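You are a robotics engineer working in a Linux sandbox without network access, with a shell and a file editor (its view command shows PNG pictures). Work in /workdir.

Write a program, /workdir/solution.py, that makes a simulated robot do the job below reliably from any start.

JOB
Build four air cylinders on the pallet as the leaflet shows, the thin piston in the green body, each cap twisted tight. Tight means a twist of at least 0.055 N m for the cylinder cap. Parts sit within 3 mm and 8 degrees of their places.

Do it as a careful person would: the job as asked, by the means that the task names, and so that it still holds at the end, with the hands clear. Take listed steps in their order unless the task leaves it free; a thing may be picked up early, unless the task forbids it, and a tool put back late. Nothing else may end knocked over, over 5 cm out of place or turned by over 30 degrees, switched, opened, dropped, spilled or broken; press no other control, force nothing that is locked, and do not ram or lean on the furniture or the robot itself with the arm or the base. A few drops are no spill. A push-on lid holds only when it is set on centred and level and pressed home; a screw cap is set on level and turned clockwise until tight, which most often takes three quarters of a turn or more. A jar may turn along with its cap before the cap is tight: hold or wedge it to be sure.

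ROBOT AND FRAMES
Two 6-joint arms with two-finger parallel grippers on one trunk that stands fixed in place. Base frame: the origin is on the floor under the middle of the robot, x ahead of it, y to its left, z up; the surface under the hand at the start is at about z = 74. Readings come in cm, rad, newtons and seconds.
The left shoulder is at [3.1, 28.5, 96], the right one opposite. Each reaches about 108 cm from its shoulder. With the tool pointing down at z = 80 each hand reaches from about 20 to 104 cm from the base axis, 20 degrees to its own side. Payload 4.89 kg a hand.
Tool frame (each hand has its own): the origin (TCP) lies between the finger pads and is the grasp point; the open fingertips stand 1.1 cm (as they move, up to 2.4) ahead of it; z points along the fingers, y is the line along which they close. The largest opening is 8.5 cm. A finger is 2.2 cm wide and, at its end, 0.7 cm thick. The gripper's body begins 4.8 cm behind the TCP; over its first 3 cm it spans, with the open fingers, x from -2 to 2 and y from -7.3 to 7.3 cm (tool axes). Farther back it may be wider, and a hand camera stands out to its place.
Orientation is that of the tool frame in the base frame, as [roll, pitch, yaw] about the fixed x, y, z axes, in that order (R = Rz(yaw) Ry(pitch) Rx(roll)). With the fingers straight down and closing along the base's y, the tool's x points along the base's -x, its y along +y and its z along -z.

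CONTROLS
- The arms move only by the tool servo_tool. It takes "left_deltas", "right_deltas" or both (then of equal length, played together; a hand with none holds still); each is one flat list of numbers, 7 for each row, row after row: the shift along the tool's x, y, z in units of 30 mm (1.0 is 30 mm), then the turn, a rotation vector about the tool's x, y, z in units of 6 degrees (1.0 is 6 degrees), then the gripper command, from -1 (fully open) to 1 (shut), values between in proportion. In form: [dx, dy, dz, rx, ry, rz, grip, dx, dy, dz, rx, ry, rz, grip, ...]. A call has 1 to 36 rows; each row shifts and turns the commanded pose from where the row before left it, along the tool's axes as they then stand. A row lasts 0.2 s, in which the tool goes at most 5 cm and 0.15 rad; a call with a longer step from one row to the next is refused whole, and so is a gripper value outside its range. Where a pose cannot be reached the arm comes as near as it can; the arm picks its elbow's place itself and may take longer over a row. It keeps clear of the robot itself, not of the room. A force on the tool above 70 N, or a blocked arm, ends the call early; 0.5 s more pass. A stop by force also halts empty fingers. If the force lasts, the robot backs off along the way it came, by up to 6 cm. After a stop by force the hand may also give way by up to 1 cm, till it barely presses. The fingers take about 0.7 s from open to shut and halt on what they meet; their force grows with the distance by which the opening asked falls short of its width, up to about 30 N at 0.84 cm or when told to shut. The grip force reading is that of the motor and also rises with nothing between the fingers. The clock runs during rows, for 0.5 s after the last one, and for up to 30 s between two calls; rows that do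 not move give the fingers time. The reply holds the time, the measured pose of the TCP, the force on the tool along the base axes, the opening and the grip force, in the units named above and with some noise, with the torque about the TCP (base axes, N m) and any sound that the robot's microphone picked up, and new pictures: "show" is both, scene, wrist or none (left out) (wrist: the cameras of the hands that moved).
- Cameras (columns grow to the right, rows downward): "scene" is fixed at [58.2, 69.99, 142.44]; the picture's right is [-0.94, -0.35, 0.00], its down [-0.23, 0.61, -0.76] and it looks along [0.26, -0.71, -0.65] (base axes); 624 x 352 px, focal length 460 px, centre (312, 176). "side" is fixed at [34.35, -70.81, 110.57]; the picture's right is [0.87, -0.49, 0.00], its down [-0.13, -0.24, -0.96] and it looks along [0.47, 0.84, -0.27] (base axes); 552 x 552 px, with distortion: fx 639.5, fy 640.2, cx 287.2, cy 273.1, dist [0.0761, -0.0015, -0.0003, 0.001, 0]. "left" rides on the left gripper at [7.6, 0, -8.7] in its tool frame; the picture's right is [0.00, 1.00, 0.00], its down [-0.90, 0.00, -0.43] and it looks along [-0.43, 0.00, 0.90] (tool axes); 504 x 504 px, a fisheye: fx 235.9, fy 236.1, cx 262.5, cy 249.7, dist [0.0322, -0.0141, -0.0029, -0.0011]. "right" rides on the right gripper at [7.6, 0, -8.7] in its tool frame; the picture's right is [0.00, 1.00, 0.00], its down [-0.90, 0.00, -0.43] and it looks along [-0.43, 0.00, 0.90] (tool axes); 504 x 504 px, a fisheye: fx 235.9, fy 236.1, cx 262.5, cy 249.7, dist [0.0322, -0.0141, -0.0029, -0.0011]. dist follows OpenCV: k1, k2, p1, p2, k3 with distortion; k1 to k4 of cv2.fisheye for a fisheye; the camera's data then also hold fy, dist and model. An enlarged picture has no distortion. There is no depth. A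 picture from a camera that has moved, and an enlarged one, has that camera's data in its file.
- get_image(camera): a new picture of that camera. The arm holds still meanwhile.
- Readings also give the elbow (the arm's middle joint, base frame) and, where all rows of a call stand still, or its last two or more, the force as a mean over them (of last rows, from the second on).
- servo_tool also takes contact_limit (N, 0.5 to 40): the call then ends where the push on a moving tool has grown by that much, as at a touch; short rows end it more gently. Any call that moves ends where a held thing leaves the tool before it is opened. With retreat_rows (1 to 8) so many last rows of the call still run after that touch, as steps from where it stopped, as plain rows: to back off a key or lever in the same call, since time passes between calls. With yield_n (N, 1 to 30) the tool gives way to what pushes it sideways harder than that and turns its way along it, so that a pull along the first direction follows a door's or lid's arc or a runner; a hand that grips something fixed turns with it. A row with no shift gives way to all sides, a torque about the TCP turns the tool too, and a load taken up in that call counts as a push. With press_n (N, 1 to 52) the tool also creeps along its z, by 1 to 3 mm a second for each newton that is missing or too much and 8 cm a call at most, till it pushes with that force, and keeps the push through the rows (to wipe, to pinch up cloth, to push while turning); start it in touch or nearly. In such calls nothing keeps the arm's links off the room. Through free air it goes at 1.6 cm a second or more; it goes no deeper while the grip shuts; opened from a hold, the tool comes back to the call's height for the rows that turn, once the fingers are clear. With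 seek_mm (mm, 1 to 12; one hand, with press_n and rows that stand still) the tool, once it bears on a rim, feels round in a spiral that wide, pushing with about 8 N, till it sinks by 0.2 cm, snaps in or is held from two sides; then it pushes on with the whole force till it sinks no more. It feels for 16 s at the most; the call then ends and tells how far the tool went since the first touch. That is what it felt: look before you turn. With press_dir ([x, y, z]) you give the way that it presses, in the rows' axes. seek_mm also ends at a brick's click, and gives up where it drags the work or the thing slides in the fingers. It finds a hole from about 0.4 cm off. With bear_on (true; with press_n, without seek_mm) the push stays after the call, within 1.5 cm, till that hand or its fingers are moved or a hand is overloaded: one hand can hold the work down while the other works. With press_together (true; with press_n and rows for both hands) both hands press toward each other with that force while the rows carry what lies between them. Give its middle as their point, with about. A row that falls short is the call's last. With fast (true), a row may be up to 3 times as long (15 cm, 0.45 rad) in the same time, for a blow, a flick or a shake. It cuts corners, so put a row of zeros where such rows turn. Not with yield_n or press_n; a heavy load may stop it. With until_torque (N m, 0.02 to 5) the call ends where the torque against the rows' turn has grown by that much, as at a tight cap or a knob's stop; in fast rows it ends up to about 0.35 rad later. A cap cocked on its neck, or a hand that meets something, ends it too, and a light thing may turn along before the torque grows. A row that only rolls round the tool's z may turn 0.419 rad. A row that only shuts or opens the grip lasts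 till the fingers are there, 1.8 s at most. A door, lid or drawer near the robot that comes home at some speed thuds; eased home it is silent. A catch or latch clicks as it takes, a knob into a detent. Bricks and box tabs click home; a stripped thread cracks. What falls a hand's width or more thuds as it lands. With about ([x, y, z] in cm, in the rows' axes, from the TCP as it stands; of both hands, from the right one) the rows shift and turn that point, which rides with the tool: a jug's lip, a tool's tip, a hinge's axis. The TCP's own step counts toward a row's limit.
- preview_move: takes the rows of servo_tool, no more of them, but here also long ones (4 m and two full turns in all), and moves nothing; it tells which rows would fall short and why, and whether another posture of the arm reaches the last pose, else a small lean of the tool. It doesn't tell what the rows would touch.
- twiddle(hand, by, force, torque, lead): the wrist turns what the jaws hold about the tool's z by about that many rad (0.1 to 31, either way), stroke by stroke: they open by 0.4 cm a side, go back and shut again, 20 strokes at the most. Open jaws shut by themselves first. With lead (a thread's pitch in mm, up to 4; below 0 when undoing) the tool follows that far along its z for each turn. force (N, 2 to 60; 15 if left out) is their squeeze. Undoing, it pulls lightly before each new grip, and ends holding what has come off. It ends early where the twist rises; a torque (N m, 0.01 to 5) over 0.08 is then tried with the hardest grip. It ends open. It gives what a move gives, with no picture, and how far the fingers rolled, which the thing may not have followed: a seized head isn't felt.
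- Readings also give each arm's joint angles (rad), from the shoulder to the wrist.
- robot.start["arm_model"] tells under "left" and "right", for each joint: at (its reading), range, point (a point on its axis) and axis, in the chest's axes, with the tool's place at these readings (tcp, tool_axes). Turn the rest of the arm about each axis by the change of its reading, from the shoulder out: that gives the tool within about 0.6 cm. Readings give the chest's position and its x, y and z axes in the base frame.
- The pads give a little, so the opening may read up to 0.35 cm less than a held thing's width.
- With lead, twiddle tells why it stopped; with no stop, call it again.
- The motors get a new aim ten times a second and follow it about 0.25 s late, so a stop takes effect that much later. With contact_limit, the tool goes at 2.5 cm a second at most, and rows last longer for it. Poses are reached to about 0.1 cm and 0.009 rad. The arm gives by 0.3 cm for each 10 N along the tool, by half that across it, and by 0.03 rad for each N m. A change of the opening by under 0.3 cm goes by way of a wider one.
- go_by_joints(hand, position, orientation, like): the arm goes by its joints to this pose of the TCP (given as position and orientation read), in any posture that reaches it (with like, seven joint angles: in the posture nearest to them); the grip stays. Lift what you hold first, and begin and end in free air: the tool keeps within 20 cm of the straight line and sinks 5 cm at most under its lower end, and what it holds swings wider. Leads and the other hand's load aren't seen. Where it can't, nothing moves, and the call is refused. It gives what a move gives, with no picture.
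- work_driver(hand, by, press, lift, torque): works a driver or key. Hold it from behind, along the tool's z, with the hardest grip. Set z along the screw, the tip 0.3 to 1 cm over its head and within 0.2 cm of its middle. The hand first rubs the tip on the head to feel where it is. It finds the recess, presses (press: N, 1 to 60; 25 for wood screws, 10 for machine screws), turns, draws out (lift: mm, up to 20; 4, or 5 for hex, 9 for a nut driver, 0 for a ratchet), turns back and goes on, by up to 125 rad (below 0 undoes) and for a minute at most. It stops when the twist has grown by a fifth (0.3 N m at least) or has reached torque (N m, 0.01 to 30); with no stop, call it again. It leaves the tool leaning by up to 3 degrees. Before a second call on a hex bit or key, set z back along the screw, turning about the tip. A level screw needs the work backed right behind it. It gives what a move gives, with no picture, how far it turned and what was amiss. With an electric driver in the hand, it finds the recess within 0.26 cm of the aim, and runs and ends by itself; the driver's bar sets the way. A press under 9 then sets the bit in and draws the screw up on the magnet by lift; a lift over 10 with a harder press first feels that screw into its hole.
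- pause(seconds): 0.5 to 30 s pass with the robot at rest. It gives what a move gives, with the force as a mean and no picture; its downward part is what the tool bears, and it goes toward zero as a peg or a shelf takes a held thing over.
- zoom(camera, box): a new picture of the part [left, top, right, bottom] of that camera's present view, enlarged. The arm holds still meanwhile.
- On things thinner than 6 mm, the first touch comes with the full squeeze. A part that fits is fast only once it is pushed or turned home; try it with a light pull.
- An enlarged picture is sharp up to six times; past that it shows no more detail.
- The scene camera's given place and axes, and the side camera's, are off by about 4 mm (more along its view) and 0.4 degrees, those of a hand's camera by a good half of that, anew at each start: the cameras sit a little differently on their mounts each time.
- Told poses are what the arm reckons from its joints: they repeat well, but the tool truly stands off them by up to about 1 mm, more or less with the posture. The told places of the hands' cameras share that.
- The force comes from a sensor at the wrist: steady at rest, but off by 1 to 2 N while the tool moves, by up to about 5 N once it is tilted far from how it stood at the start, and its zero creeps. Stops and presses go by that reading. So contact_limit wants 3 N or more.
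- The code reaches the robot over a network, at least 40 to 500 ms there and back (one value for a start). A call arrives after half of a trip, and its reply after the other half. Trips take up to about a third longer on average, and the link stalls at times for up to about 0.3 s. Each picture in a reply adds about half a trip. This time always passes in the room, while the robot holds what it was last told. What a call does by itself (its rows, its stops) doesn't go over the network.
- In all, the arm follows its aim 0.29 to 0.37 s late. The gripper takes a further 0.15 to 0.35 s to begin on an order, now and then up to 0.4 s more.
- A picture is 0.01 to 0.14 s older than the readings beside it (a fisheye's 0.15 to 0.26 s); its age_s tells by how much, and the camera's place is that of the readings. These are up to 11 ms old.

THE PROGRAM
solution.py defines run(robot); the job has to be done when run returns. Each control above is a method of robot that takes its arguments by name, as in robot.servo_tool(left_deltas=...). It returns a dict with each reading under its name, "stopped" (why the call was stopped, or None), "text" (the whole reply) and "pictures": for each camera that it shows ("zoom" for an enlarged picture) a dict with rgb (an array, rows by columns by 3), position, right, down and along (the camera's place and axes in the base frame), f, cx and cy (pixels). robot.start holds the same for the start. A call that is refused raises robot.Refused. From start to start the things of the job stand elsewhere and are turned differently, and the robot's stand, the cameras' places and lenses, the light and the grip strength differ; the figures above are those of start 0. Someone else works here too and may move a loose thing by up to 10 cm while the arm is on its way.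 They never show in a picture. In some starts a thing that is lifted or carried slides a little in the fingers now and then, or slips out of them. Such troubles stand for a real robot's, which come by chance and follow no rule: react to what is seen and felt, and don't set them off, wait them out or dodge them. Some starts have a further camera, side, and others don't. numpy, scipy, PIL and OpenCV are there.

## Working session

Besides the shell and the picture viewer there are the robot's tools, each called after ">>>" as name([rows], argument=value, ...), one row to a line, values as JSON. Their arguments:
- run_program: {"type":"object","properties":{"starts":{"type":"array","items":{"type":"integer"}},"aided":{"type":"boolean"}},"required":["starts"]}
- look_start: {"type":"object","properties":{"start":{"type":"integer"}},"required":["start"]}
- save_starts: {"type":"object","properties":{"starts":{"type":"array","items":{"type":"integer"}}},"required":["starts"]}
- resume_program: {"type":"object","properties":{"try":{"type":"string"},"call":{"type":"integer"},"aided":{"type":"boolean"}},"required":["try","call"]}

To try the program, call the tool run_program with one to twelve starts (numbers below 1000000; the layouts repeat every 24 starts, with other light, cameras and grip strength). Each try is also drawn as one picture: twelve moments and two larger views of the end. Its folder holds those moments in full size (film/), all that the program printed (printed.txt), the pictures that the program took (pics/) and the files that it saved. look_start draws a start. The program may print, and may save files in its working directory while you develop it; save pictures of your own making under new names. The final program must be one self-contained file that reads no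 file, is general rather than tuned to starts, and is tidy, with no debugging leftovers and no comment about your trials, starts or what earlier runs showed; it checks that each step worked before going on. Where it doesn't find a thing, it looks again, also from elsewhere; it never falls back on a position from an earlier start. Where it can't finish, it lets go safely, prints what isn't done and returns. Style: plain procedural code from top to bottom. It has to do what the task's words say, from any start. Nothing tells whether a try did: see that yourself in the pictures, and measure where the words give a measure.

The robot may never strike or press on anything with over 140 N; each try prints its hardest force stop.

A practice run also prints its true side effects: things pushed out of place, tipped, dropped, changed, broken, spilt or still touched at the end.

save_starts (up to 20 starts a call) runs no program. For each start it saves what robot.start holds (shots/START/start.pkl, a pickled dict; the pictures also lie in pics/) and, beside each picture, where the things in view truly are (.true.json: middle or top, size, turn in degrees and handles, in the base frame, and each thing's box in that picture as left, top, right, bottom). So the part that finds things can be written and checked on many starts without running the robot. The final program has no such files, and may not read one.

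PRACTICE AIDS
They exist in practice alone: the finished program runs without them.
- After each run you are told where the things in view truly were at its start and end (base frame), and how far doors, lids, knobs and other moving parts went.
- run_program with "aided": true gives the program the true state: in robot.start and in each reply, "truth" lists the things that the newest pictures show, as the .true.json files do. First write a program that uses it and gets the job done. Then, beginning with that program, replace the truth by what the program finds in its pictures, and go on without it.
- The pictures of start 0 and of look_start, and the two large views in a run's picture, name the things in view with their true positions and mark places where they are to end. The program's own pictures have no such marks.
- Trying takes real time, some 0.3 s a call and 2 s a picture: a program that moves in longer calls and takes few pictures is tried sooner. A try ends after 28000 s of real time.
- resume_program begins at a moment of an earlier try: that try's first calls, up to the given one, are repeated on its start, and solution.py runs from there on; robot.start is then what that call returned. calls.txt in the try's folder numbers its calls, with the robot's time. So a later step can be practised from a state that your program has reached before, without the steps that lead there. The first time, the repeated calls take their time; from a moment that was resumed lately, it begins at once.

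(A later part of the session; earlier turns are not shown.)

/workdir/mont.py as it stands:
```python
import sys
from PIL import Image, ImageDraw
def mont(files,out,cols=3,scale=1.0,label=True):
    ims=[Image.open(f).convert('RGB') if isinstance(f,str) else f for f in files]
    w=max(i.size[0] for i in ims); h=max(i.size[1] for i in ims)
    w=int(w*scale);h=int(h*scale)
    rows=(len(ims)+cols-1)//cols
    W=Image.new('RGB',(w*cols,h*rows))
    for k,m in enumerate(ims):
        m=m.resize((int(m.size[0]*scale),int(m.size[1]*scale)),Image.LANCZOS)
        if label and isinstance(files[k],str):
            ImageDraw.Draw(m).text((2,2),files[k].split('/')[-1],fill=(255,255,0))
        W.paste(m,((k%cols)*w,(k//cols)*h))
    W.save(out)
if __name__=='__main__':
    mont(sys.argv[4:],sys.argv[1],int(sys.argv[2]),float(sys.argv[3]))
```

View /workdir/m.png

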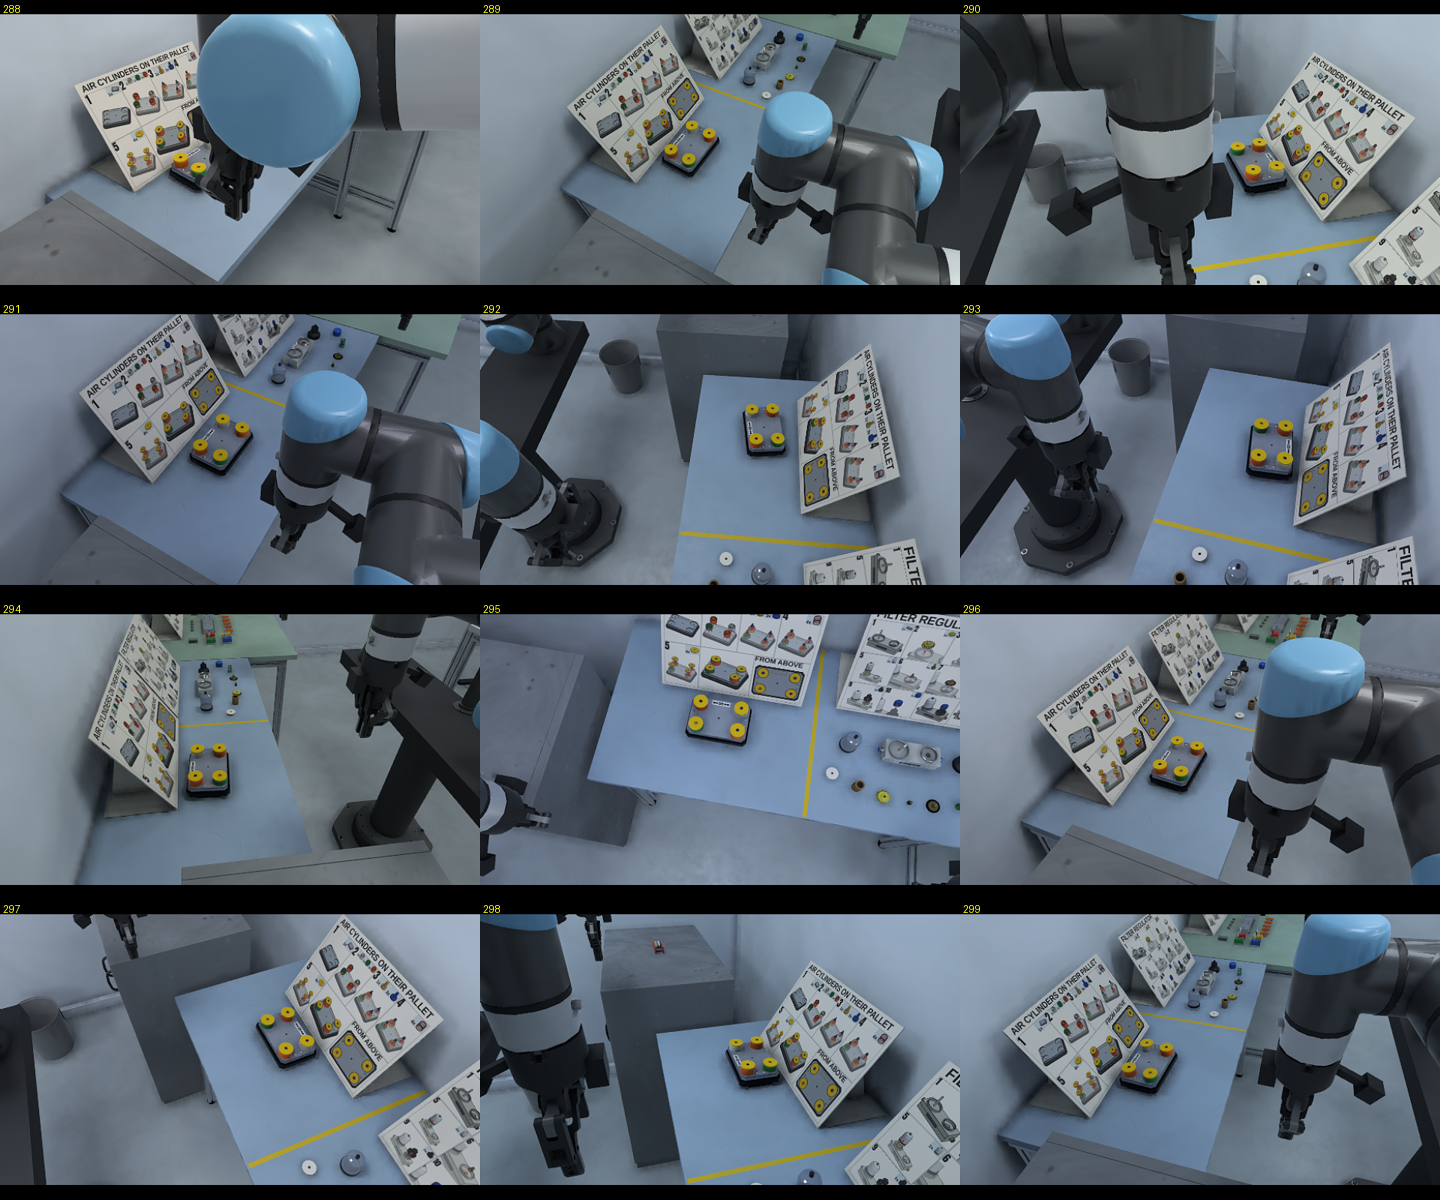

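>>> run_program(starts=[300,301,302,303,304,305,306,307,308,309,310,311])

```text
start 300: the program ran to its end; ended at 1028 s after 472 calls; force stops 0; side effects: none; picture: runs/053_start300/film.png
truly, at the start (base frame, cm): assembly pallet middle [89.9, -1.7, 76.0], turned 6.0 degrees; wide-bore cylinder body middle [78.4, -11.8, 75.2], turned 2.0 degrees; wide piston middle [70.5, 26.0, 75.0], turned 69.0 degrees; coil spring middle [79.7, 5.1, 74.7], turned 170.0 degrees; narrow-bore cylinder body middle [86.2, 19.4, 75.1], turned -113.0 degrees; thin piston middle [95.1, 27.5, 75.0], turned -5.0 degrees; coil spring middle [86.5, -24.7, 74.7], turned 92.0 degrees; wide-bore cylinder body middle [93.8, 12.7, 75.2], turned 59.0 degrees; wide piston middle [92.1, 21.1, 75.0], turned 147.0 degrees; coil spring middle [76.1, 12.9, 74.7], turned 160.0 degrees; wide-bore cylinder body middle [85.0, 12.2, 75.2], turned 10.0 degrees; wide piston middle [70.5, -8.3, 75.0], turned -50.0 degrees; coil spring middle [69.4, 5.5, 74.7], turned -126.0 degrees; cylinder cap middle [94.4, -29.4, 74.4], turned 146.0 degrees; cylinder cap middle [71.5, -30.9, 74.4], turned -79.0 degrees; cylinder cap middle [91.1, -17.1, 74.4], turned -26.0 degrees
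truly, at the end (base frame, cm): assembly pallet middle [90.1, -1.7, 76.0], turned 6.0 degrees; wide-bore cylinder body middle [87.4, -7.8, 78.7], turned -36.0 degrees; wide piston middle [92.8, 4.3, 78.8], turned 45.0 degrees; coil spring middle [94.0, -7.1, 78.9], turned 131.0 degrees; narrow-bore cylinder body middle [86.2, 3.7, 78.6], turned -148.0 degrees; thin piston middle [86.1, 3.6, 78.8], turned -110.0 degrees; coil spring middle [87.4, -7.8, 78.9], turned 55.0 degrees; wide-bore cylinder body middle [94.0, -7.1, 78.7], turned 61.0 degrees; wide piston middle [94.0, -7.0, 78.8], turned 106.0 degrees; coil spring middle [92.8, 4.3, 78.9], turned 135.0 degrees; wide-bore cylinder body middle [92.7, 4.3, 78.7], turned 4.0 degrees; wide piston middle [87.4, -7.8, 78.8], turned -80.0 degrees; coil spring middle [86.1, 3.6, 78.9], turned -161.0 degrees; cylinder cap middle [94.0, -7.1, 80.0], turned 134.0 degrees; cylinder cap middle [87.4, -7.8, 80.0], turned -142.0 degrees; cylinder cap middle [86.2, 3.7, 79.7], turned -109.0 degrees
Trouble: the wide piston is not where it was.
Cylinder 1 (orange body): done.
Cylinder 2 (silver body): done.
Cylinder 3 (green body): done.
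Cylinder 4 (orange body): done.

start 301: the program ran to its end; ended at 771 s after 449 calls; force stops 0; side effects: none; picture: runs/053_start301/film.png
truly, at the start (base frame, cm): assembly pallet middle [79.1, -2.8, 76.0], turned -7.0 degrees; wide-bore cylinder body middle [69.5, 11.9, 75.2], turned 118.0 degrees; wide piston middle [64.3, 3.4, 75.0], turned 88.0 degrees; coil spring middle [59.0, 22.8, 74.7], turned -25.0 degrees; narrow-bore cylinder body middle [81.1, 13.7, 75.1], turned 100.0 degrees; thin piston middle [81.3, -24.6, 75.0], turned 12.0 degrees; coil spring middle [61.8, -13.5, 74.7], turned 74.0 degrees; wide-bore cylinder body middle [61.9, -2.3, 75.2], turned -87.0 degrees; wide piston middle [72.4, 17.8, 75.0], turned 74.0 degrees; coil spring middle [68.4, -21.1, 74.7], turned -7.0 degrees; wide-bore cylinder body middle [81.9, 20.8, 75.2], turned 93.0 degrees; wide piston middle [69.9, 22.3, 75.0], turned 34.0 degrees; coil spring middle [68.0, -0.5, 74.7], turned 64.0 degrees; cylinder cap middle [78.3, -32.6, 74.4], turned -10.0 degrees; cylinder cap middle [64.2, -28.6, 74.4], turned 121.0 degrees; cylinder cap middle [81.4, -16.4, 74.4], turned -23.0 degrees
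truly, at the end (base frame, cm): assembly pallet middle [79.2, -2.8, 76.0], turned -7.0 degrees; wide-bore cylinder body middle [75.2, -8.1, 78.7], turned 5.0 degrees; wide piston middle [81.7, -8.9, 78.8], turned 40.0 degrees; coil spring middle [76.6, 3.3, 78.9], turned -65.0 degrees; narrow-bore cylinder body middle [76.6, 3.3, 78.6], turned 62.0 degrees; thin piston middle [76.6, 3.3, 78.8], turned -36.0 degrees; coil spring middle [75.1, -8.1, 78.9], turned -35.0 degrees; wide-bore cylinder body middle [81.7, -8.9, 78.7], turned -132.0 degrees; wide piston middle [75.1, -8.1, 78.8], turned -41.0 degrees; coil spring middle [81.8, -9.0, 78.9], turned -56.0 degrees; wide-bore cylinder body middle [83.2, 2.5, 78.7], turned 41.0 degrees; wide piston middle [83.2, 2.4, 78.8], turned -16.0 degrees; coil spring middle [83.1, 2.4, 78.9], turned 8.0 degrees; cylinder cap middle [81.7, -8.9, 80.0], turned 20.0 degrees; cylinder cap middle [75.2, -8.1, 80.0], turned -18.0 degrees; cylinder cap middle [83.2, 2.5, 80.0], turned -166.0 degrees
Trouble: the cap did not come tight.
Cylinder 1 (orange body): done.
Cylinder 2 (silver body): done.
Cylinder 3 (green body): done.
Cylinder 4 (orange body): done.

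start 302: the program ran to its end; ended at 721 s after 413 calls; force stops 0; side effects: none; picture: runs/053_start302/film.png
truly, at the start (base frame, cm): assembly pallet middle [91.1, 2.8, 76.0], turned -3.0 degrees; wide-bore cylinder body middle [75.0, 24.6, 75.2], turned -179.0 degrees; wide piston middle [95.6, 23.0, 75.0], turned -104.0 degrees; coil spring middle [87.2, -28.9, 74.7], turned -178.0 degrees; narrow-bore cylinder body middle [89.4, 20.2, 75.1], turned -115.0 degrees; thin piston middle [81.0, 13.0, 75.0], turned 148.0 degrees; coil spring middle [78.7, -11.0, 74.7], turned -98.0 degrees; wide-bore cylinder body middle [84.2, 30.8, 75.2], turned -36.0 degrees; wide piston middle [78.8, 2.5, 75.0], turned -1.0 degrees; coil spring middle [69.2, -23.4, 74.7], turned -114.0 degrees; wide-bore cylinder body middle [95.4, 29.4, 75.2], turned 53.0 degrees; wide piston middle [73.4, 2.5, 75.0], turned -8.0 degrees; coil spring middle [84.0, -9.9, 74.7], turned -67.0 degrees; cylinder cap middle [71.7, 8.7, 74.4], turned -177.0 degrees; cylinder cap middle [84.2, -20.1, 74.4], turned 52.0 degrees; cylinder cap middle [73.9, -9.9, 74.4], turned -9.0 degrees
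truly, at the end (base frame, cm): assembly pallet middle [91.2, 2.8, 76.0], turned -3.0 degrees; wide-bore cylinder body middle [87.6, -2.8, 78.7], turned 119.0 degrees; wide piston middle [94.8, 8.4, 78.8], turned -147.0 degrees; coil spring middle [94.1, -3.2, 78.9], turned -96.0 degrees; narrow-bore cylinder body middle [88.3, 8.7, 78.6], turned -172.0 degrees; thin piston middle [88.3, 8.7, 78.8], turned 85.0 degrees; coil spring middle [94.8, 8.3, 78.9], turned -139.0 degrees; wide-bore cylinder body middle [94.1, -3.2, 78.7], turned -160.0 degrees; wide piston middle [94.2, -3.3, 78.8], turned -40.0 degrees; coil spring middle [87.6, -2.9, 78.9], turned -158.0 degrees; wide-bore cylinder body middle [94.8, 8.3, 78.7], turned 22.0 degrees; wide piston middle [87.6, -2.8, 78.8], turned -37.0 degrees; coil spring middle [88.2, 8.8, 78.9], turned -136.0 degrees; cylinder cap middle [88.3, 8.7, 79.7], turned 100.0 degrees; cylinder cap middle [87.6, -2.8, 80.0], turned 0.0 degrees; cylinder cap middle [94.8, 8.3, 80.0], turned -77.0 degrees
Cylinder 1 (orange body): done.
Cylinder 2 (silver body): done.
Cylinder 3 (green body): done.
Cylinder 4 (orange body): done.

start 303: the program ran to its end; ended at 821 s after 447 calls; force stops 0; side effects: none; picture: runs/053_start303/film.png
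truly, at the start (base frame, cm): assembly pallet middle [85.3, 9.4, 76.0], turned -10.0 degrees; wide-bore cylinder body middle [69.0, 5.1, 75.2], turned -59.0 degrees; wide piston middle [84.7, 34.6, 75.0], turned 100.0 degrees; coil spring middle [66.2, 10.9, 74.7], turned 87.0 degrees; narrow-bore cylinder body middle [79.2, 31.2, 75.1], turned -127.0 degrees; thin piston middle [69.8, 18.3, 75.0], turned 36.0 degrees; coil spring middle [81.3, -12.6, 74.7], turned -8.0 degrees; wide-bore cylinder body middle [68.3, 28.2, 75.2], turned 105.0 degrees; wide piston middle [71.7, 22.4, 75.0], turned 57.0 degrees; coil spring middle [79.3, 23.3, 74.7], turned 48.0 degrees; wide-bore cylinder body middle [86.2, 28.3, 75.2], turned -11.0 degrees; wide piston middle [72.3, 35.5, 75.0], turned 48.0 degrees; coil spring middle [87.0, -10.7, 74.7], turned 123.0 degrees; cylinder cap middle [70.2, -6.9, 74.4], turned 29.0 degrees; cylinder cap middle [80.6, -5.5, 74.4], turned -143.0 degrees; cylinder cap middle [80.4, -21.9, 74.4], turned 101.0 degrees
truly, at the end (base frame, cm): assembly pallet middle [85.4, 9.4, 76.0], turned -11.0 degrees; wide-bore cylinder body middle [81.0, 4.3, 78.7], turned -97.0 degrees; wide piston middle [81.0, 4.3, 78.8], turned 70.0 degrees; coil spring middle [89.7, 14.6, 78.9], turned 46.0 degrees; narrow-bore cylinder body middle [83.2, 15.7, 78.6], turned 151.0 degrees; thin piston middle [83.1, 15.7, 78.8], turned -81.0 degrees; coil spring middle [87.6, 3.1, 78.9], turned -53.0 degrees; wide-bore cylinder body middle [87.5, 3.2, 78.7], turned 63.0 degrees; wide piston middle [87.5, 3.2, 78.8], turned 21.0 degrees; coil spring middle [83.1, 15.7, 78.9], turned -22.0 degrees; wide-bore cylinder body middle [89.7, 14.5, 78.7], turned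 -47.0 degrees; wide piston middle [89.6, 14.5, 78.8], turned 37.0 degrees; coil spring middle [81.1, 4.3, 78.9], turned 86.0 degrees; cylinder cap middle [89.7, 14.5, 80.0], turned -33.0 degrees; cylinder cap middle [83.2, 15.7, 79.7], turned 94.0 degrees; cylinder cap middle [87.5, 3.2, 80.0], turned 153.0 degrees
Trouble: the cap did not come tight.
Cylinder 1 (orange body): done.
Cylinder 2 (silver body): done.
Cylinder 3 (green body): done.
Cylinder 4 (orange body): done.

start 304: the program ran to its end; ended at 938 s after 431 calls; force stops 0; side effects: none; picture: runs/053_start304/film.png
truly, at the start (base frame, cm): assembly pallet middle [89.0, 4.4, 76.0], turned -10.0 degrees; wide-bore cylinder body middle [76.5, 12.2, 75.2], turned 4.0 degrees; wide piston middle [79.8, 20.5, 75.0], turned 75.0 degrees; coil spring middle [82.7, -9.3, 74.7], turned -96.0 degrees; narrow-bore cylinder body middle [88.9, 31.6, 75.1], turned -12.0 degrees; thin piston middle [71.9, -10.0, 75.0], turned -126.0 degrees; coil spring middle [79.2, -8.7, 74.7], turned -133.0 degrees; wide-bore cylinder body middle [80.9, 25.8, 75.2], turned 18.0 degrees; wide piston middle [73.4, 19.8, 75.0], turned -141.0 degrees; coil spring middle [70.5, 4.4, 74.7], turned -162.0 degrees; wide-bore cylinder body middle [92.5, 24.4, 75.2], turned 127.0 degrees; wide piston middle [85.1, 17.8, 75.0], turned 90.0 degrees; coil spring middle [80.7, -21.6, 74.7], turned -75.0 degrees; cylinder cap middle [77.1, 3.7, 74.4], turned -98.0 degrees; cylinder cap middle [90.3, -17.4, 74.4], turned 173.0 degrees; cylinder cap middle [99.5, -24.9, 74.4], turned -165.0 degrees
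truly, at the end (base frame, cm): assembly pallet middle [89.1, 4.4, 76.0], turned -11.0 degrees; wide-bore cylinder body middle [84.8, -0.7, 78.7], turned -25.0 degrees; wide piston middle [93.4, 9.4, 78.8], turned 50.0 degrees; coil spring middle [84.8, -0.7, 78.9], turned -129.0 degrees; narrow-bore cylinder body middle [86.9, 10.7, 78.6], turned -105.0 degrees; thin piston middle [86.9, 10.7, 78.8], turned -164.0 degrees; coil spring middle [93.4, 9.3, 78.9], turned -134.0 degrees; wide-bore cylinder body middle [91.2, -1.9, 78.7], turned -58.0 degrees; wide piston middle [84.8, -0.7, 78.8], turned -171.0 degrees; coil spring middle [86.9, 10.7, 78.9], turned 157.0 degrees; wide-bore cylinder body middle [93.4, 9.4, 78.7], turned 81.0 degrees; wide piston middle [91.2, -1.9, 78.8], turned 91.0 degrees; coil spring middle [91.1, -1.9, 78.9], turned -100.0 degrees; cylinder cap middle [86.9, 10.7, 79.7], turned -162.0 degrees; cylinder cap middle [84.8, -0.7, 80.0], turned 118.0 degrees; cylinder cap middle [91.2, -1.9, 80.0], turned 128.0 degrees
Trouble: the orange body is not where it was.
Cylinder 1 (orange body): done.
Cylinder 2 (silver body): done.
Cylinder 3 (green body): done.
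Cylinder 4 (orange body): done.

start 305: the program ran to its end; ended at 808 s after 442 calls; force stops 0; side effects: none; picture: runs/053_start305/film.png
truly, at the start (base frame, cm): assembly pallet middle [88.5, 13.0, 76.0], turned 0.0 degrees; wide-bore cylinder body middle [77.9, 37.3, 75.2], turned -65.0 degrees; wide piston middle [76.3, 16.7, 75.0], turned -100.0 degrees; coil spring middle [85.9, 32.8, 74.7], turned 58.0 degrees; narrow-bore cylinder body middle [103.4, 41.7, 75.1], turned 54.0 degrees; thin piston middle [77.0, 9.6, 75.0], turned 4.0 degrees; coil spring middle [74.2, 28.1, 74.7], turned 90.0 degrees; wide-bore cylinder body middle [88.7, 27.4, 75.2], turned 69.0 degrees; wide piston middle [70.2, 24.4, 75.0], turned -113.0 degrees; coil spring middle [75.9, -6.0, 74.7], turned 171.0 degrees; wide-bore cylinder body middle [79.6, 27.4, 75.2], turned -83.0 degrees; wide piston middle [75.1, 4.9, 75.0], turned 105.0 degrees; coil spring middle [73.6, -12.2, 74.7], turned 133.0 degrees; cylinder cap middle [76.7, -0.8, 74.4], turned -114.0 degrees; cylinder cap middle [80.4, -11.3, 74.4], turned -5.0 degrees; cylinder cap middle [84.9, -4.4, 74.4], turned -57.0 degrees
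truly, at the end (base frame, cm): assembly pallet middle [88.6, 13.0, 76.0], turned 0.0 degrees; wide-bore cylinder body middle [91.9, 18.7, 78.7], turned -108.0 degrees; wide piston middle [85.2, 7.2, 78.8], turned -145.0 degrees; coil spring middle [85.3, 18.6, 78.9], turned 22.0 degrees; narrow-bore cylinder body middle [85.3, 18.6, 78.6], turned -10.0 degrees; thin piston middle [85.4, 18.6, 78.8], turned -35.0 degrees; coil spring middle [91.9, 18.6, 78.9], turned 47.0 degrees; wide-bore cylinder body middle [91.8, 7.2, 78.7], turned 71.0 degrees; wide piston middle [91.9, 18.7, 78.8], turned -150.0 degrees; coil spring middle [85.3, 7.2, 78.9], turned 87.0 degrees; wide-bore cylinder body middle [85.2, 7.2, 78.7], turned -120.0 degrees; wide piston middle [91.8, 7.2, 78.8], turned 61.0 degrees; coil spring middle [91.9, 7.1, 78.9], turned 91.0 degrees; cylinder cap middle [85.3, 18.6, 79.7], turned 164.0 degrees; cylinder cap middle [91.8, 7.2, 80.0], turned -39.0 degrees; cylinder cap middle [91.9, 18.7, 80.0], turned -141.0 degrees
Trouble: the thin piston is not where it was.
Cylinder 1 (orange body): done.
Cylinder 2 (silver body): done.
Cylinder 3 (green body): done.
Cylinder 4 (orange body): done.

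start 306: the program ran to its end; ended at 1463 s after 653 calls; force stops 0; side effects: none; picture: runs/053_start306/film.png
truly, at the start (base frame, cm): assembly pallet middle [88.0, 1.9, 76.0], turned 4.0 degrees; wide-bore cylinder body middle [107.2, 20.6, 75.2], turned 70.0 degrees; wide piston middle [78.1, 10.0, 75.0], turned 125.0 degrees; coil spring middle [92.1, -32.2, 74.7], turned -10.0 degrees; narrow-bore cylinder body middle [73.3, 25.0, 75.1], turned -159.0 degrees; thin piston middle [86.0, -11.8, 75.0], turned 43.0 degrees; wide-bore cylinder body middle [88.7, 19.0, 75.2], turned -166.0 degrees; wide piston middle [73.6, 4.1, 75.0], turned 109.0 degrees; coil spring middle [90.1, -15.9, 74.7], turned -91.0 degrees; wide-bore cylinder body middle [82.3, 17.1, 75.2], turned -173.0 degrees; wide piston middle [69.4, 7.8, 75.0], turned 139.0 degrees; coil spring middle [71.3, -20.2, 74.7], turned 50.0 degrees; cylinder cap middle [88.2, -21.6, 74.4], turned -170.0 degrees; cylinder cap middle [81.7, -21.7, 74.4], turned -2.0 degrees; cylinder cap middle [76.3, -28.7, 74.4], turned -125.0 degrees; cylinder cap middle [78.0, -14.8, 74.4], turned 53.0 degrees
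truly, at the end (base frame, cm): assembly pallet middle [88.3, 2.7, 76.0], turned 6.0 degrees; wide-bore cylinder body middle [85.6, -3.4, 78.7], turned 63.0 degrees; wide piston middle [91.0, 8.7, 78.8], turned 86.0 degrees; coil spring middle [85.6, -3.4, 78.9], turned -48.0 degrees; narrow-bore cylinder body middle [84.5, 8.0, 78.6], turned 159.0 degrees; thin piston middle [84.5, 8.0, 78.8], turned -38.0 degrees; wide-bore cylinder body middle [92.2, -2.7, 79.1], turned 125.0 degrees; wide piston middle [85.5, -3.4, 78.8], turned 71.0 degrees; coil spring middle [84.5, 8.0, 78.9], turned -130.0 degrees; wide-bore cylinder body middle [90.9, 8.7, 78.7], turned 141.0 degrees; wide piston middle [92.2, -2.6, 79.2], turned 137.0 degrees; coil spring middle [92.3, -2.5, 79.3], turned 51.0 degrees; cylinder cap middle [84.5, 8.0, 79.7], turned 137.0 degrees; cylinder cap middle [92.2, -2.4, 80.4], turned -30.0 degrees; cylinder cap middle [85.6, -3.4, 80.0], turned -164.0 degrees; cylinder cap middle [90.9, 8.7, 80.0], turned 7.0 degrees
Trouble: the left hand did not arrive (stopped in row 1 (left hand): the held thing left the tool; the commanded pose is now the measured one).
Trouble: the spring is not where it was.
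Trouble: the cap did not come tight.
Trouble: the cap is not seen in its place.
Trouble: the cap is not seen in its place.
Trouble: the cap is not seen in its place.
Trouble: the cap is not seen in its place.
Trouble: the cap is not seen in its place.
Trouble: the cap is not seen in its place.
Trouble: the cap is not seen in its place.
Cylinder 1 (orange body): done.
Cylinder 2 (silver body): not done: tightening.
Cylinder 3 (green body): done.
Cylinder 4 (orange body): done.

start 307: the program ran to its end; ended at 834 s after 428 calls; force stops 0; side effects: none; picture: runs/053_start307/film.png
truly, at the start (base frame, cm): assembly pallet middle [89.8, 10.5, 76.0], turned -8.0 degrees; wide-bore cylinder body middle [72.0, -4.4, 75.2], turned -50.0 degrees; wide piston middle [74.8, 19.3, 75.0], turned -149.0 degrees; coil spring middle [74.6, -19.3, 74.7], turned -172.0 degrees; narrow-bore cylinder body middle [81.7, 37.5, 75.1], turned 113.0 degrees; thin piston middle [90.6, -9.6, 75.0], turned -180.0 degrees; coil spring middle [79.3, 18.0, 74.7], turned 148.0 degrees; wide-bore cylinder body middle [94.0, 25.1, 75.2], turned -122.0 degrees; wide piston middle [81.7, 27.3, 75.0], turned -159.0 degrees; coil spring middle [95.8, -5.3, 74.7], turned 17.0 degrees; wide-bore cylinder body middle [67.9, 23.7, 75.2], turned 116.0 degrees; wide piston middle [78.0, -3.7, 75.0], turned 169.0 degrees; coil spring middle [80.4, -21.3, 74.7], turned -81.0 degrees; cylinder cap middle [80.1, -12.3, 74.4], turned 69.0 degrees; cylinder cap middle [77.8, 8.3, 74.4], turned 92.0 degrees; cylinder cap middle [86.8, -16.3, 74.4], turned 13.0 degrees
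truly, at the end (base frame, cm): assembly pallet middle [90.0, 10.5, 76.0], turned -8.0 degrees; wide-bore cylinder body middle [85.8, 5.3, 78.7], turned -89.0 degrees; wide piston middle [85.7, 5.2, 78.8], turned 176.0 degrees; coil spring middle [85.8, 5.4, 78.9], turned 168.0 degrees; narrow-bore cylinder body middle [87.5, 16.6, 78.6], turned 15.0 degrees; thin piston middle [87.5, 16.6, 78.8], turned 144.0 degrees; coil spring middle [87.5, 16.6, 78.9], turned 109.0 degrees; wide-bore cylinder body middle [92.3, 4.3, 78.7], turned -142.0 degrees; wide piston middle [93.9, 15.7, 78.8], turned 176.0 degrees; coil spring middle [94.1, 15.7, 78.9], turned -16.0 degrees; wide-bore cylinder body middle [94.0, 15.7, 78.7], turned 85.0 degrees; wide piston middle [92.3, 4.2, 78.8], turned 155.0 degrees; coil spring middle [92.4, 4.3, 78.9], turned 5.0 degrees; cylinder cap middle [94.0, 15.7, 80.0], turned -3.0 degrees; cylinder cap middle [87.5, 16.6, 79.7], turned 40.0 degrees; cylinder cap middle [85.8, 5.3, 80.0], turned -28.0 degrees
Cylinder 1 (orange body): done.
Cylinder 2 (silver body): done.
Cylinder 3 (green body): done.
Cylinder 4 (orange body): done.

start 308: the program ran to its end; ended at 810 s after 442 calls; force stops 0; side effects: none; picture: runs/053_start308/film.png
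truly, at the start (base frame, cm): assembly pallet middle [90.6, 2.5, 76.0], turned -2.0 degrees; wide-bore cylinder body middle [86.1, -20.2, 75.2], turned -116.0 degrees; wide piston middle [72.9, 2.1, 75.0], turned -7.0 degrees; coil spring middle [75.2, -25.1, 74.7], turned -90.0 degrees; narrow-bore cylinder body middle [94.7, 23.2, 75.1], turned 17.0 degrees; thin piston middle [89.2, 25.8, 75.0], turned 34.0 degrees; coil spring middle [88.7, -13.0, 74.7], turned 109.0 degrees; wide-bore cylinder body middle [72.6, -7.1, 75.2], turned 104.0 degrees; wide piston middle [72.7, 21.4, 75.0], turned 107.0 degrees; coil spring middle [67.2, -12.6, 74.7], turned 100.0 degrees; wide-bore cylinder body middle [78.3, 19.4, 75.2], turned 179.0 degrees; wide piston middle [81.2, 26.4, 75.0], turned -4.0 degrees; coil spring middle [92.1, -21.3, 74.7], turned -4.0 degrees; cylinder cap middle [75.3, -17.3, 74.4], turned 141.0 degrees; cylinder cap middle [73.6, 11.9, 74.4], turned 40.0 degrees; cylinder cap middle [81.9, -10.3, 74.4], turned 6.0 degrees
truly, at the end (base frame, cm): assembly pallet middle [90.8, 2.5, 76.0], turned -3.0 degrees; wide-bore cylinder body middle [87.2, -3.1, 78.7], turned -178.0 degrees; wide piston middle [93.7, -3.4, 78.8], turned -26.0 degrees; coil spring middle [93.9, -3.4, 78.9], turned -116.0 degrees; narrow-bore cylinder body middle [87.7, 8.4, 78.6], turned -20.0 degrees; thin piston middle [87.7, 8.5, 78.8], turned -2.0 degrees; coil spring middle [94.3, 8.1, 78.9], turned 111.0 degrees; wide-bore cylinder body middle [93.8, -3.4, 78.7], turned 74.0 degrees; wide piston middle [87.2, -3.1, 78.8], turned 86.0 degrees; coil spring middle [87.7, 8.4, 78.9], turned 63.0 degrees; wide-bore cylinder body middle [94.3, 8.1, 78.7], turned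 158.0 degrees; wide piston middle [94.3, 8.1, 78.8], turned -20.0 degrees; coil spring middle [87.3, -2.9, 78.9], turned -33.0 degrees; cylinder cap middle [87.2, -3.1, 80.0], turned 93.0 degrees; cylinder cap middle [87.7, 8.4, 79.7], turned -23.0 degrees; cylinder cap middle [94.3, 8.1, 80.0], turned -45.0 degrees
Trouble: the orange body is not where it was.
Cylinder 1 (orange body): done.
Cylinder 2 (silver body): done.
Cylinder 3 (green body): done.
Cylinder 4 (orange body): done.

start 309: the program ran to its end; ended at 821 s after 428 calls; force stops 0; side effects: none; picture: runs/053_start309/film.png
truly, at the start (base frame, cm): assembly pallet middle [90.1, 13.1, 76.0], turned 4.0 degrees; wide-bore cylinder body middle [77.1, 30.7, 75.2], turned 81.0 degrees; wide piston middle [71.5, 41.6, 75.0], turned -8.0 degrees; coil spring middle [79.0, 35.8, 74.7], turned 158.0 degrees; narrow-bore cylinder body middle [90.6, 35.0, 75.1], turned -92.0 degrees; thin piston middle [95.4, 35.7, 75.0], turned -126.0 degrees; coil spring middle [83.3, -6.0, 74.7], turned 33.0 degrees; wide-bore cylinder body middle [78.8, 4.0, 75.2], turned 23.0 degrees; wide piston middle [84.9, 29.9, 75.0], turned 101.0 degrees; coil spring middle [75.5, 20.8, 74.7], turned 55.0 degrees; wide-bore cylinder body middle [68.8, 31.5, 75.2], turned -166.0 degrees; wide piston middle [94.9, -4.0, 75.0], turned 54.0 degrees; coil spring middle [79.3, 11.7, 74.7], turned -139.0 degrees; cylinder cap middle [72.6, 14.0, 74.4], turned -41.0 degrees; cylinder cap middle [71.2, -18.1, 74.4], turned -44.0 degrees; cylinder cap middle [92.8, -15.3, 74.4], turned -17.0 degrees
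truly, at the end (base frame, cm): assembly pallet middle [90.2, 13.0, 76.0], turned 4.0 degrees; wide-bore cylinder body middle [87.3, 7.0, 78.7], turned 33.0 degrees; wide piston middle [93.1, 19.0, 78.8], turned -91.0 degrees; narrow-bore cylinder body middle [86.4, 18.5, 78.6], turned -136.0 degrees; thin piston middle [86.4, 18.5, 78.8], turned -171.0 degrees; coil spring middle [87.3, 6.9, 78.9], turned -4.0 degrees; wide-bore cylinder body middle [93.8, 7.5, 78.7], turned -3.0 degrees; wide piston middle [93.8, 7.5, 78.8], turned 82.0 degrees; coil spring middle [86.4, 18.4, 78.9], turned 10.0 degrees; wide-bore cylinder body middle [93.0, 19.0, 78.7], turned 168.0 degrees; wide piston middle [87.2, 7.0, 78.8], turned -1.0 degrees; coil spring middle [93.8, 7.4, 78.9], turned -170.0 degrees; cylinder cap middle [93.0, 19.0, 80.0], turned -93.0 degrees; cylinder cap middle [87.3, 7.0, 80.0], turned -108.0 degrees; cylinder cap middle [93.8, 7.5, 80.0], turned -90.0 degrees; cylinder cap middle [86.4, 18.5, 79.7], turned -107.0 degrees
Cylinder 1 (orange body): done.
Cylinder 2 (silver body): done.
Cylinder 3 (green body): done.
Cylinder 4 (orange body): done.

start 310: the program ran to its end; ended at 697 s after 415 calls; force stops 0; side effects: none; picture: runs/053_start310/film.png
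truly, at the start (base frame, cm): assembly pallet middle [85.9, 2.6, 76.0], turned -3.0 degrees; wide-bore cylinder body middle [72.5, 23.8, 75.2], turned 70.0 degrees; wide piston middle [91.5, 22.1, 75.0], turned 137.0 degrees; coil spring middle [67.4, 28.1, 74.7], turned 88.0 degrees; narrow-bore cylinder body middle [66.7, 16.1, 75.1], turned -2.0 degrees; thin piston middle [87.5, 15.0, 75.0], turned -48.0 degrees; coil spring middle [90.9, -27.2, 74.7], turned -155.0 degrees; wide-bore cylinder body middle [80.5, 16.9, 75.2], turned -114.0 degrees; wide piston middle [68.9, 8.7, 75.0], turned 99.0 degrees; coil spring middle [75.0, 3.6, 74.7], turned -76.0 degrees; wide-bore cylinder body middle [81.6, 29.1, 75.2], turned 97.0 degrees; wide piston middle [89.6, -11.8, 75.0], turned -20.0 degrees; coil spring middle [71.3, 0.4, 74.7], turned -112.0 degrees; cylinder cap middle [80.3, -24.5, 74.4], turned 178.0 degrees; cylinder cap middle [69.8, -5.4, 74.4], turned -93.0 degrees; cylinder cap middle [84.3, -17.3, 74.4], turned -155.0 degrees
truly, at the end (base frame, cm): assembly pallet middle [86.0, 2.6, 76.0], turned -4.0 degrees; wide-bore cylinder body middle [82.3, -3.0, 78.7], turned 39.0 degrees; wide piston middle [89.6, 8.2, 78.8], turned 104.0 degrees; coil spring middle [83.1, 8.6, 78.9], turned 50.0 degrees; narrow-bore cylinder body middle [83.0, 8.6, 78.6], turned -36.0 degrees; thin piston middle [83.0, 8.5, 78.8], turned -142.0 degrees; coil spring middle [89.0, -3.4, 78.9], turned 165.0 degrees; wide-bore cylinder body middle [88.9, -3.4, 78.7], turned -123.0 degrees; wide piston middle [82.4, -2.9, 78.8], turned 84.0 degrees; coil spring middle [89.5, 8.1, 78.9], turned -118.0 degrees; wide-bore cylinder body middle [89.6, 8.1, 78.7], turned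 56.0 degrees; wide piston middle [88.9, -3.3, 78.8], turned -58.0 degrees; coil spring middle [82.4, -3.0, 78.9], turned -141.0 degrees; cylinder cap middle [88.9, -3.4, 80.0], turned -148.0 degrees; cylinder cap middle [83.0, 8.6, 79.7], turned -153.0 degrees; cylinder cap middle [89.6, 8.1, 80.0], turned 165.0 degrees
Cylinder 1 (orange body): done.
Cylinder 2 (silver body): done.
Cylinder 3 (green body): done.
Cylinder 4 (orange body): done.

start 311: the program ran to its end; ended at 873 s after 414 calls; force stops 0; side effects: none; picture: runs/053_start311/film.png
truly, at the start (base frame, cm): assembly pallet middle [87.7, 1.4, 76.0], turned 90.0 degrees; wide-bore cylinder body middle [70.9, -1.5, 75.2], turned -56.0 degrees; wide piston middle [91.6, 23.3, 75.0], turned -14.0 degrees; coil spring middle [78.3, 10.1, 74.7], turned 158.0 degrees; narrow-bore cylinder body middle [85.1, 13.8, 75.1], turned 114.0 degrees; thin piston middle [74.8, 5.2, 75.0], turned -43.0 degrees; coil spring middle [68.2, -8.0, 74.7], turned 153.0 degrees; wide-bore cylinder body middle [78.1, 26.5, 75.2], turned 135.0 degrees; wide piston middle [74.1, -8.1, 75.0], turned -29.0 degrees; coil spring middle [83.5, -15.0, 74.7], turned 3.0 degrees; wide-bore cylinder body middle [97.8, 25.1, 75.2], turned 166.0 degrees; wide piston middle [73.7, -24.5, 75.0], turned 9.0 degrees; coil spring middle [88.8, -18.1, 74.7], turned -172.0 degrees; cylinder cap middle [89.5, -12.6, 74.4], turned -43.0 degrees; cylinder cap middle [72.9, -19.2, 74.4], turned -152.0 degrees; cylinder cap middle [92.3, -25.1, 74.4], turned 112.0 degrees
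truly, at the end (base frame, cm): assembly pallet middle [87.8, 1.4, 76.0], turned 90.0 degrees; wide-bore cylinder body middle [93.5, -1.9, 78.7], turned -38.0 degrees; wide piston middle [93.5, 4.7, 78.8], turned -38.0 degrees; coil spring middle [93.6, 4.8, 78.9], turned 178.0 degrees; narrow-bore cylinder body middle [82.0, -1.9, 78.6], turned 41.0 degrees; thin piston middle [82.0, -1.9, 78.8], turned -73.0 degrees; coil spring middle [82.1, 4.6, 78.9], turned 104.0 degrees; wide-bore cylinder body middle [93.5, 4.7, 78.7], turned 56.0 degrees; wide piston middle [82.0, 4.7, 78.8], turned -81.0 degrees; coil spring middle [93.5, -2.0, 78.9], turned -14.0 degrees; wide-bore cylinder body middle [82.0, 4.7, 78.7], turned 123.0 degrees; wide piston middle [93.5, -1.9, 78.8], turned -17.0 degrees; coil spring middle [82.0, -1.9, 78.9], turned 153.0 degrees; cylinder cap middle [93.5, 4.7, 80.0], turned -68.0 degrees; cylinder cap middle [82.0, 4.7, 80.0], turned 94.0 degrees; cylinder cap middle [93.5, -1.9, 80.0], turned 120.0 degrees
Cylinder 1 (orange body): done.
Cylinder 2 (silver body): done.
Cylinder 3 (green body): done.
Cylinder 4 (orange body): done.
```

```bash
cd /workdir; awk '$1>455 && $1<535' runs/053_start306/calls.txt | awk '{printf "%s:%s:%s ", $1,$2,substr($4,1,4)}'; echo; ls runs/053_start306/film; ls runs/053_start306/pics | grep png | tr '\n' ' ' | tail -c 1900
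```

```text
456:1031.0:zoom 457:1034.5:serv 458:1034.8:zoom 459:1035.3:zoom 460:1039.9:serv 461:1042.3:serv 462:1046.7:serv 463:1047.1:zoom 464:1047.6:zoom 465:1051.1:serv 466:1051.5:zoom 467:1052.0:zoom 468:1057.0:serv 469:1061.1:serv 470:1061.5:zoom 471:1062.0:zoom 472:1064.7:serv 473:1066.1:serv 474:1071.7:serv 475:1075.6:serv 476:1075.9:zoom 477:1076.4:zoom 478:1080.0:serv 479:1080.4:zoom 480:1080.9:zoom 481:1085.5:serv 482:1088.0:serv 483:1092.5:serv 484:1092.8:zoom 485:1093.3:zoom 486:1096.7:serv 487:1097.0:zoom 488:1097.5:zoom 489:1102.7:serv 490:1106.7:serv 491:1107.1:zoom 492:1107.6:zoom 493:1110.2:serv 494:1111.7:serv 495:1117.4:serv 496:1121.2:serv 497:1121.6:zoom 498:1122.1:zoom 499:1125.7:serv 500:1126.1:zoom 501:1126.6:zoom 502:1131.2:serv 503:1133.6:serv 504:1138.1:serv 505:1138.4:zoom 506:1138.9:zoom 507:1142.3:serv 508:1142.7:zoom 509:1143.2:zoom 510:1148.5:serv 511:1152.6:serv 512:1152.9:zoom 513:1153.5:zoom 514:1156.1:serv 515:1157.6:serv 516:1163.2:serv 517:1167.1:serv 518:1167.5:zoom 519:1168.0:zoom 520:1171.6:serv 521:1172.0:zoom 522:1172.5:zoom 523:1177.1:serv 524:1179.6:serv 525:1184.0:serv 526:1184.4:zoom 527:1184.9:zoom 528:1188.3:serv 529:1188.6:zoom 530:1189.1:zoom 531:1197.4:serv 532:1201.4:serv 533:1201.8:zoom 534:1202.3:zoom 
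00_0s.png
01_35s.png
02_104s.png
03_150s.png
04_226s.png
05_315s.png
06_511s.png
07_705s.png
08_877s.png
09_1024s.png
10_1267s.png
11_1463s.png
g 231_zoom.png 237_zoom.png 239_zoom.png 245_zoom.png 249_zoom.png 251_zoom.png 256_zoom.png 258_zoom.png 267_zoom.png 271_zoom.png 273_zoom.png 279_zoom.png 281_zoom.png 288_zoom.png 293_zoom.png 295_zoom.png 300_zoom.png 302_zoom.png 310_zoom.png 313_zoom.png 315_zoom.png 320_zoom.png 322_zoom.png 330_zoom.png 333_zoom.png 340_zoom.png 341_zoom.png 343_zoom.png 344_zoom.png 348_zoom.png 349_zoom.png 351_zoom.png 352_zoom.png 355_zoom.png 358_zoom.png 360_zoom.png 363_zoom.png 365_zoom.png 370_zoom.png 373_zoom.png 380_zoom.png 384_zoom.png 386_zoom.png 392_zoom.png 394_zoom.png 403_zoom.png 406_zoom.png 421_zoom.png 425_zoom.png 427_zoom.png 432_zoom.png 434_zoom.png 443_zoom.png 446_zoom.png 462_zoom.png 466_zoom.png 468_zoom.png 473_zoom.png 475_zoom.png 485_zoom.png 488_zoom.png 508_zoom.png 509_zoom.png 511_zoom.png 512_zoom.png 516_zoom.png 517_zoom.png 519_zoom.png 520_zoom.png 523_zoom.png 524_zoom.png 529_zoom.png 530_zoom.png 533_zoom.png 534_zoom.png 538_zoom.png 539_zoom.png 541_zoom.png 542_zoom.png 545_zoom.png 546_zoom.png 551_zoom.png 552_zoom.png 554_zoom.png 555_zoom.png 560_zoom.png 561_zoom.png 563_zoom.png 564_zoom.png 567_zoom.png 568_zoom.png 573_zoom.png 574_zoom.png 576_zoom.png 577_zoom.png 581_zoom.png 582_zoom.png 584_zoom.png 585_zoom.png 589_zoom.png 590_zoom.png 595_zoom.png 596_zoom.png 598_zoom.png 599_zoom.png 603_zoom.png 604_zoom.png 606_zoom.png 607_zoom.png 610_zoom.png 611_zoom.png 616_zoom.png 617_zoom.png 620_zoom.png 621_zoom.png 625_zoom.png 626_zoom.png 628_zoom.png 629_zoom.png 632_zoom.png 633_zoom.png 638_zoom.png 639_zoom.png 641_zoom.png 642_zoom.png 646_zoom.png 647_zoom.png 649_zoom.png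 650_zoom.png 654_zoom.png 655_zoom.png 660_zoom.png 661_zoom.png 663_zoom.png 664_zoom.png 668_zoom.png 669_zoom.png 671_zoom.png 672_zoom.png 675_zoom.png 677_zoom.png 682_zoom.png 684_zoom.png 694_zoom.png 697_zoom.png 711_zoom.png 
```

```bash
cd /workdir && awk '$1>385 && $1<458' runs/053_start306/calls.txt | awk '{printf "%s:%s:%s ", $1,$2,substr($4,1,4)}'; echo; cd runs/053_start306/pics; python3 /workdir/mont.py /workdir/m.png 3 0.8 466_zoom.png 475_zoom.png 485_zoom.png 488_zoom.png 523_zoom.png 524_zoom.png; cat 488_zoom.json | head -c 600
```

```text
386:876.8:serv 387:879.3:serv 388:881.4:serv 389:883.3:serv 390:886.3:serv 391:889.6:serv 392:891.6:serv 393:892.0:zoom 394:897.8:serv 395:902.7:serv 396:903.1:zoom 397:904.9:serv 398:906.3:paus 399:907.6:paus 400:909.1:paus 401:911.7:serv 402:913.6:serv 403:915.4:serv 404:917.2:serv 405:921.3:serv 406:923.1:serv 407:925.0:serv 408:926.8:serv 409:929.0:serv 410:930.7:serv 411:931.0:zoom 412:936.6:serv 413:939.7:serv 414:944.4:serv 415:944.8:zoom 416:947.2:serv 417:947.6:zoom 418:950.1:serv 419:952.3:serv 420:954.1:serv 421:957.6:serv 422:958.0:zoom 423:959.9:serv 424:960.3:zoom 425:963.2:serv 426:965.7:serv 427:968.2:serv 428:970.4:serv 429:972.2:serv 430:975.3:serv 431:977.7:serv 432:979.8:serv 433:980.2:zoom 434:983.1:serv 435:986.3:serv 436:986.6:zoom 437:988.5:serv 438:989.9:paus 439:991.2:paus 440:992.6:paus 441:995.0:serv 442:996.9:serv 443:998.7:serv 444:1000.6:serv 445:1005.2:serv 446:1007.0:serv 447:1009.3:serv 448:1011.4:serv 449:1014.7:serv 450:1016.5:serv 451:1018.2:serv 452:1023.6:serv 453:1026.3:serv 454:1030.2:serv 455:1030.5:zoom 456:1031.0:zoom 457:1034.5:serv 
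{"position": [85.5, -11.3, 92.66], "right": [-0.7649, 0.6441, -0.0031], "down": [0.4914, 0.5865, 0.6438], "along": [0.4165, 0.4908, -0.7652], "f": 1200.9, "cx": 243.7, "cy": 303.9, "age_s": 0.216}
```

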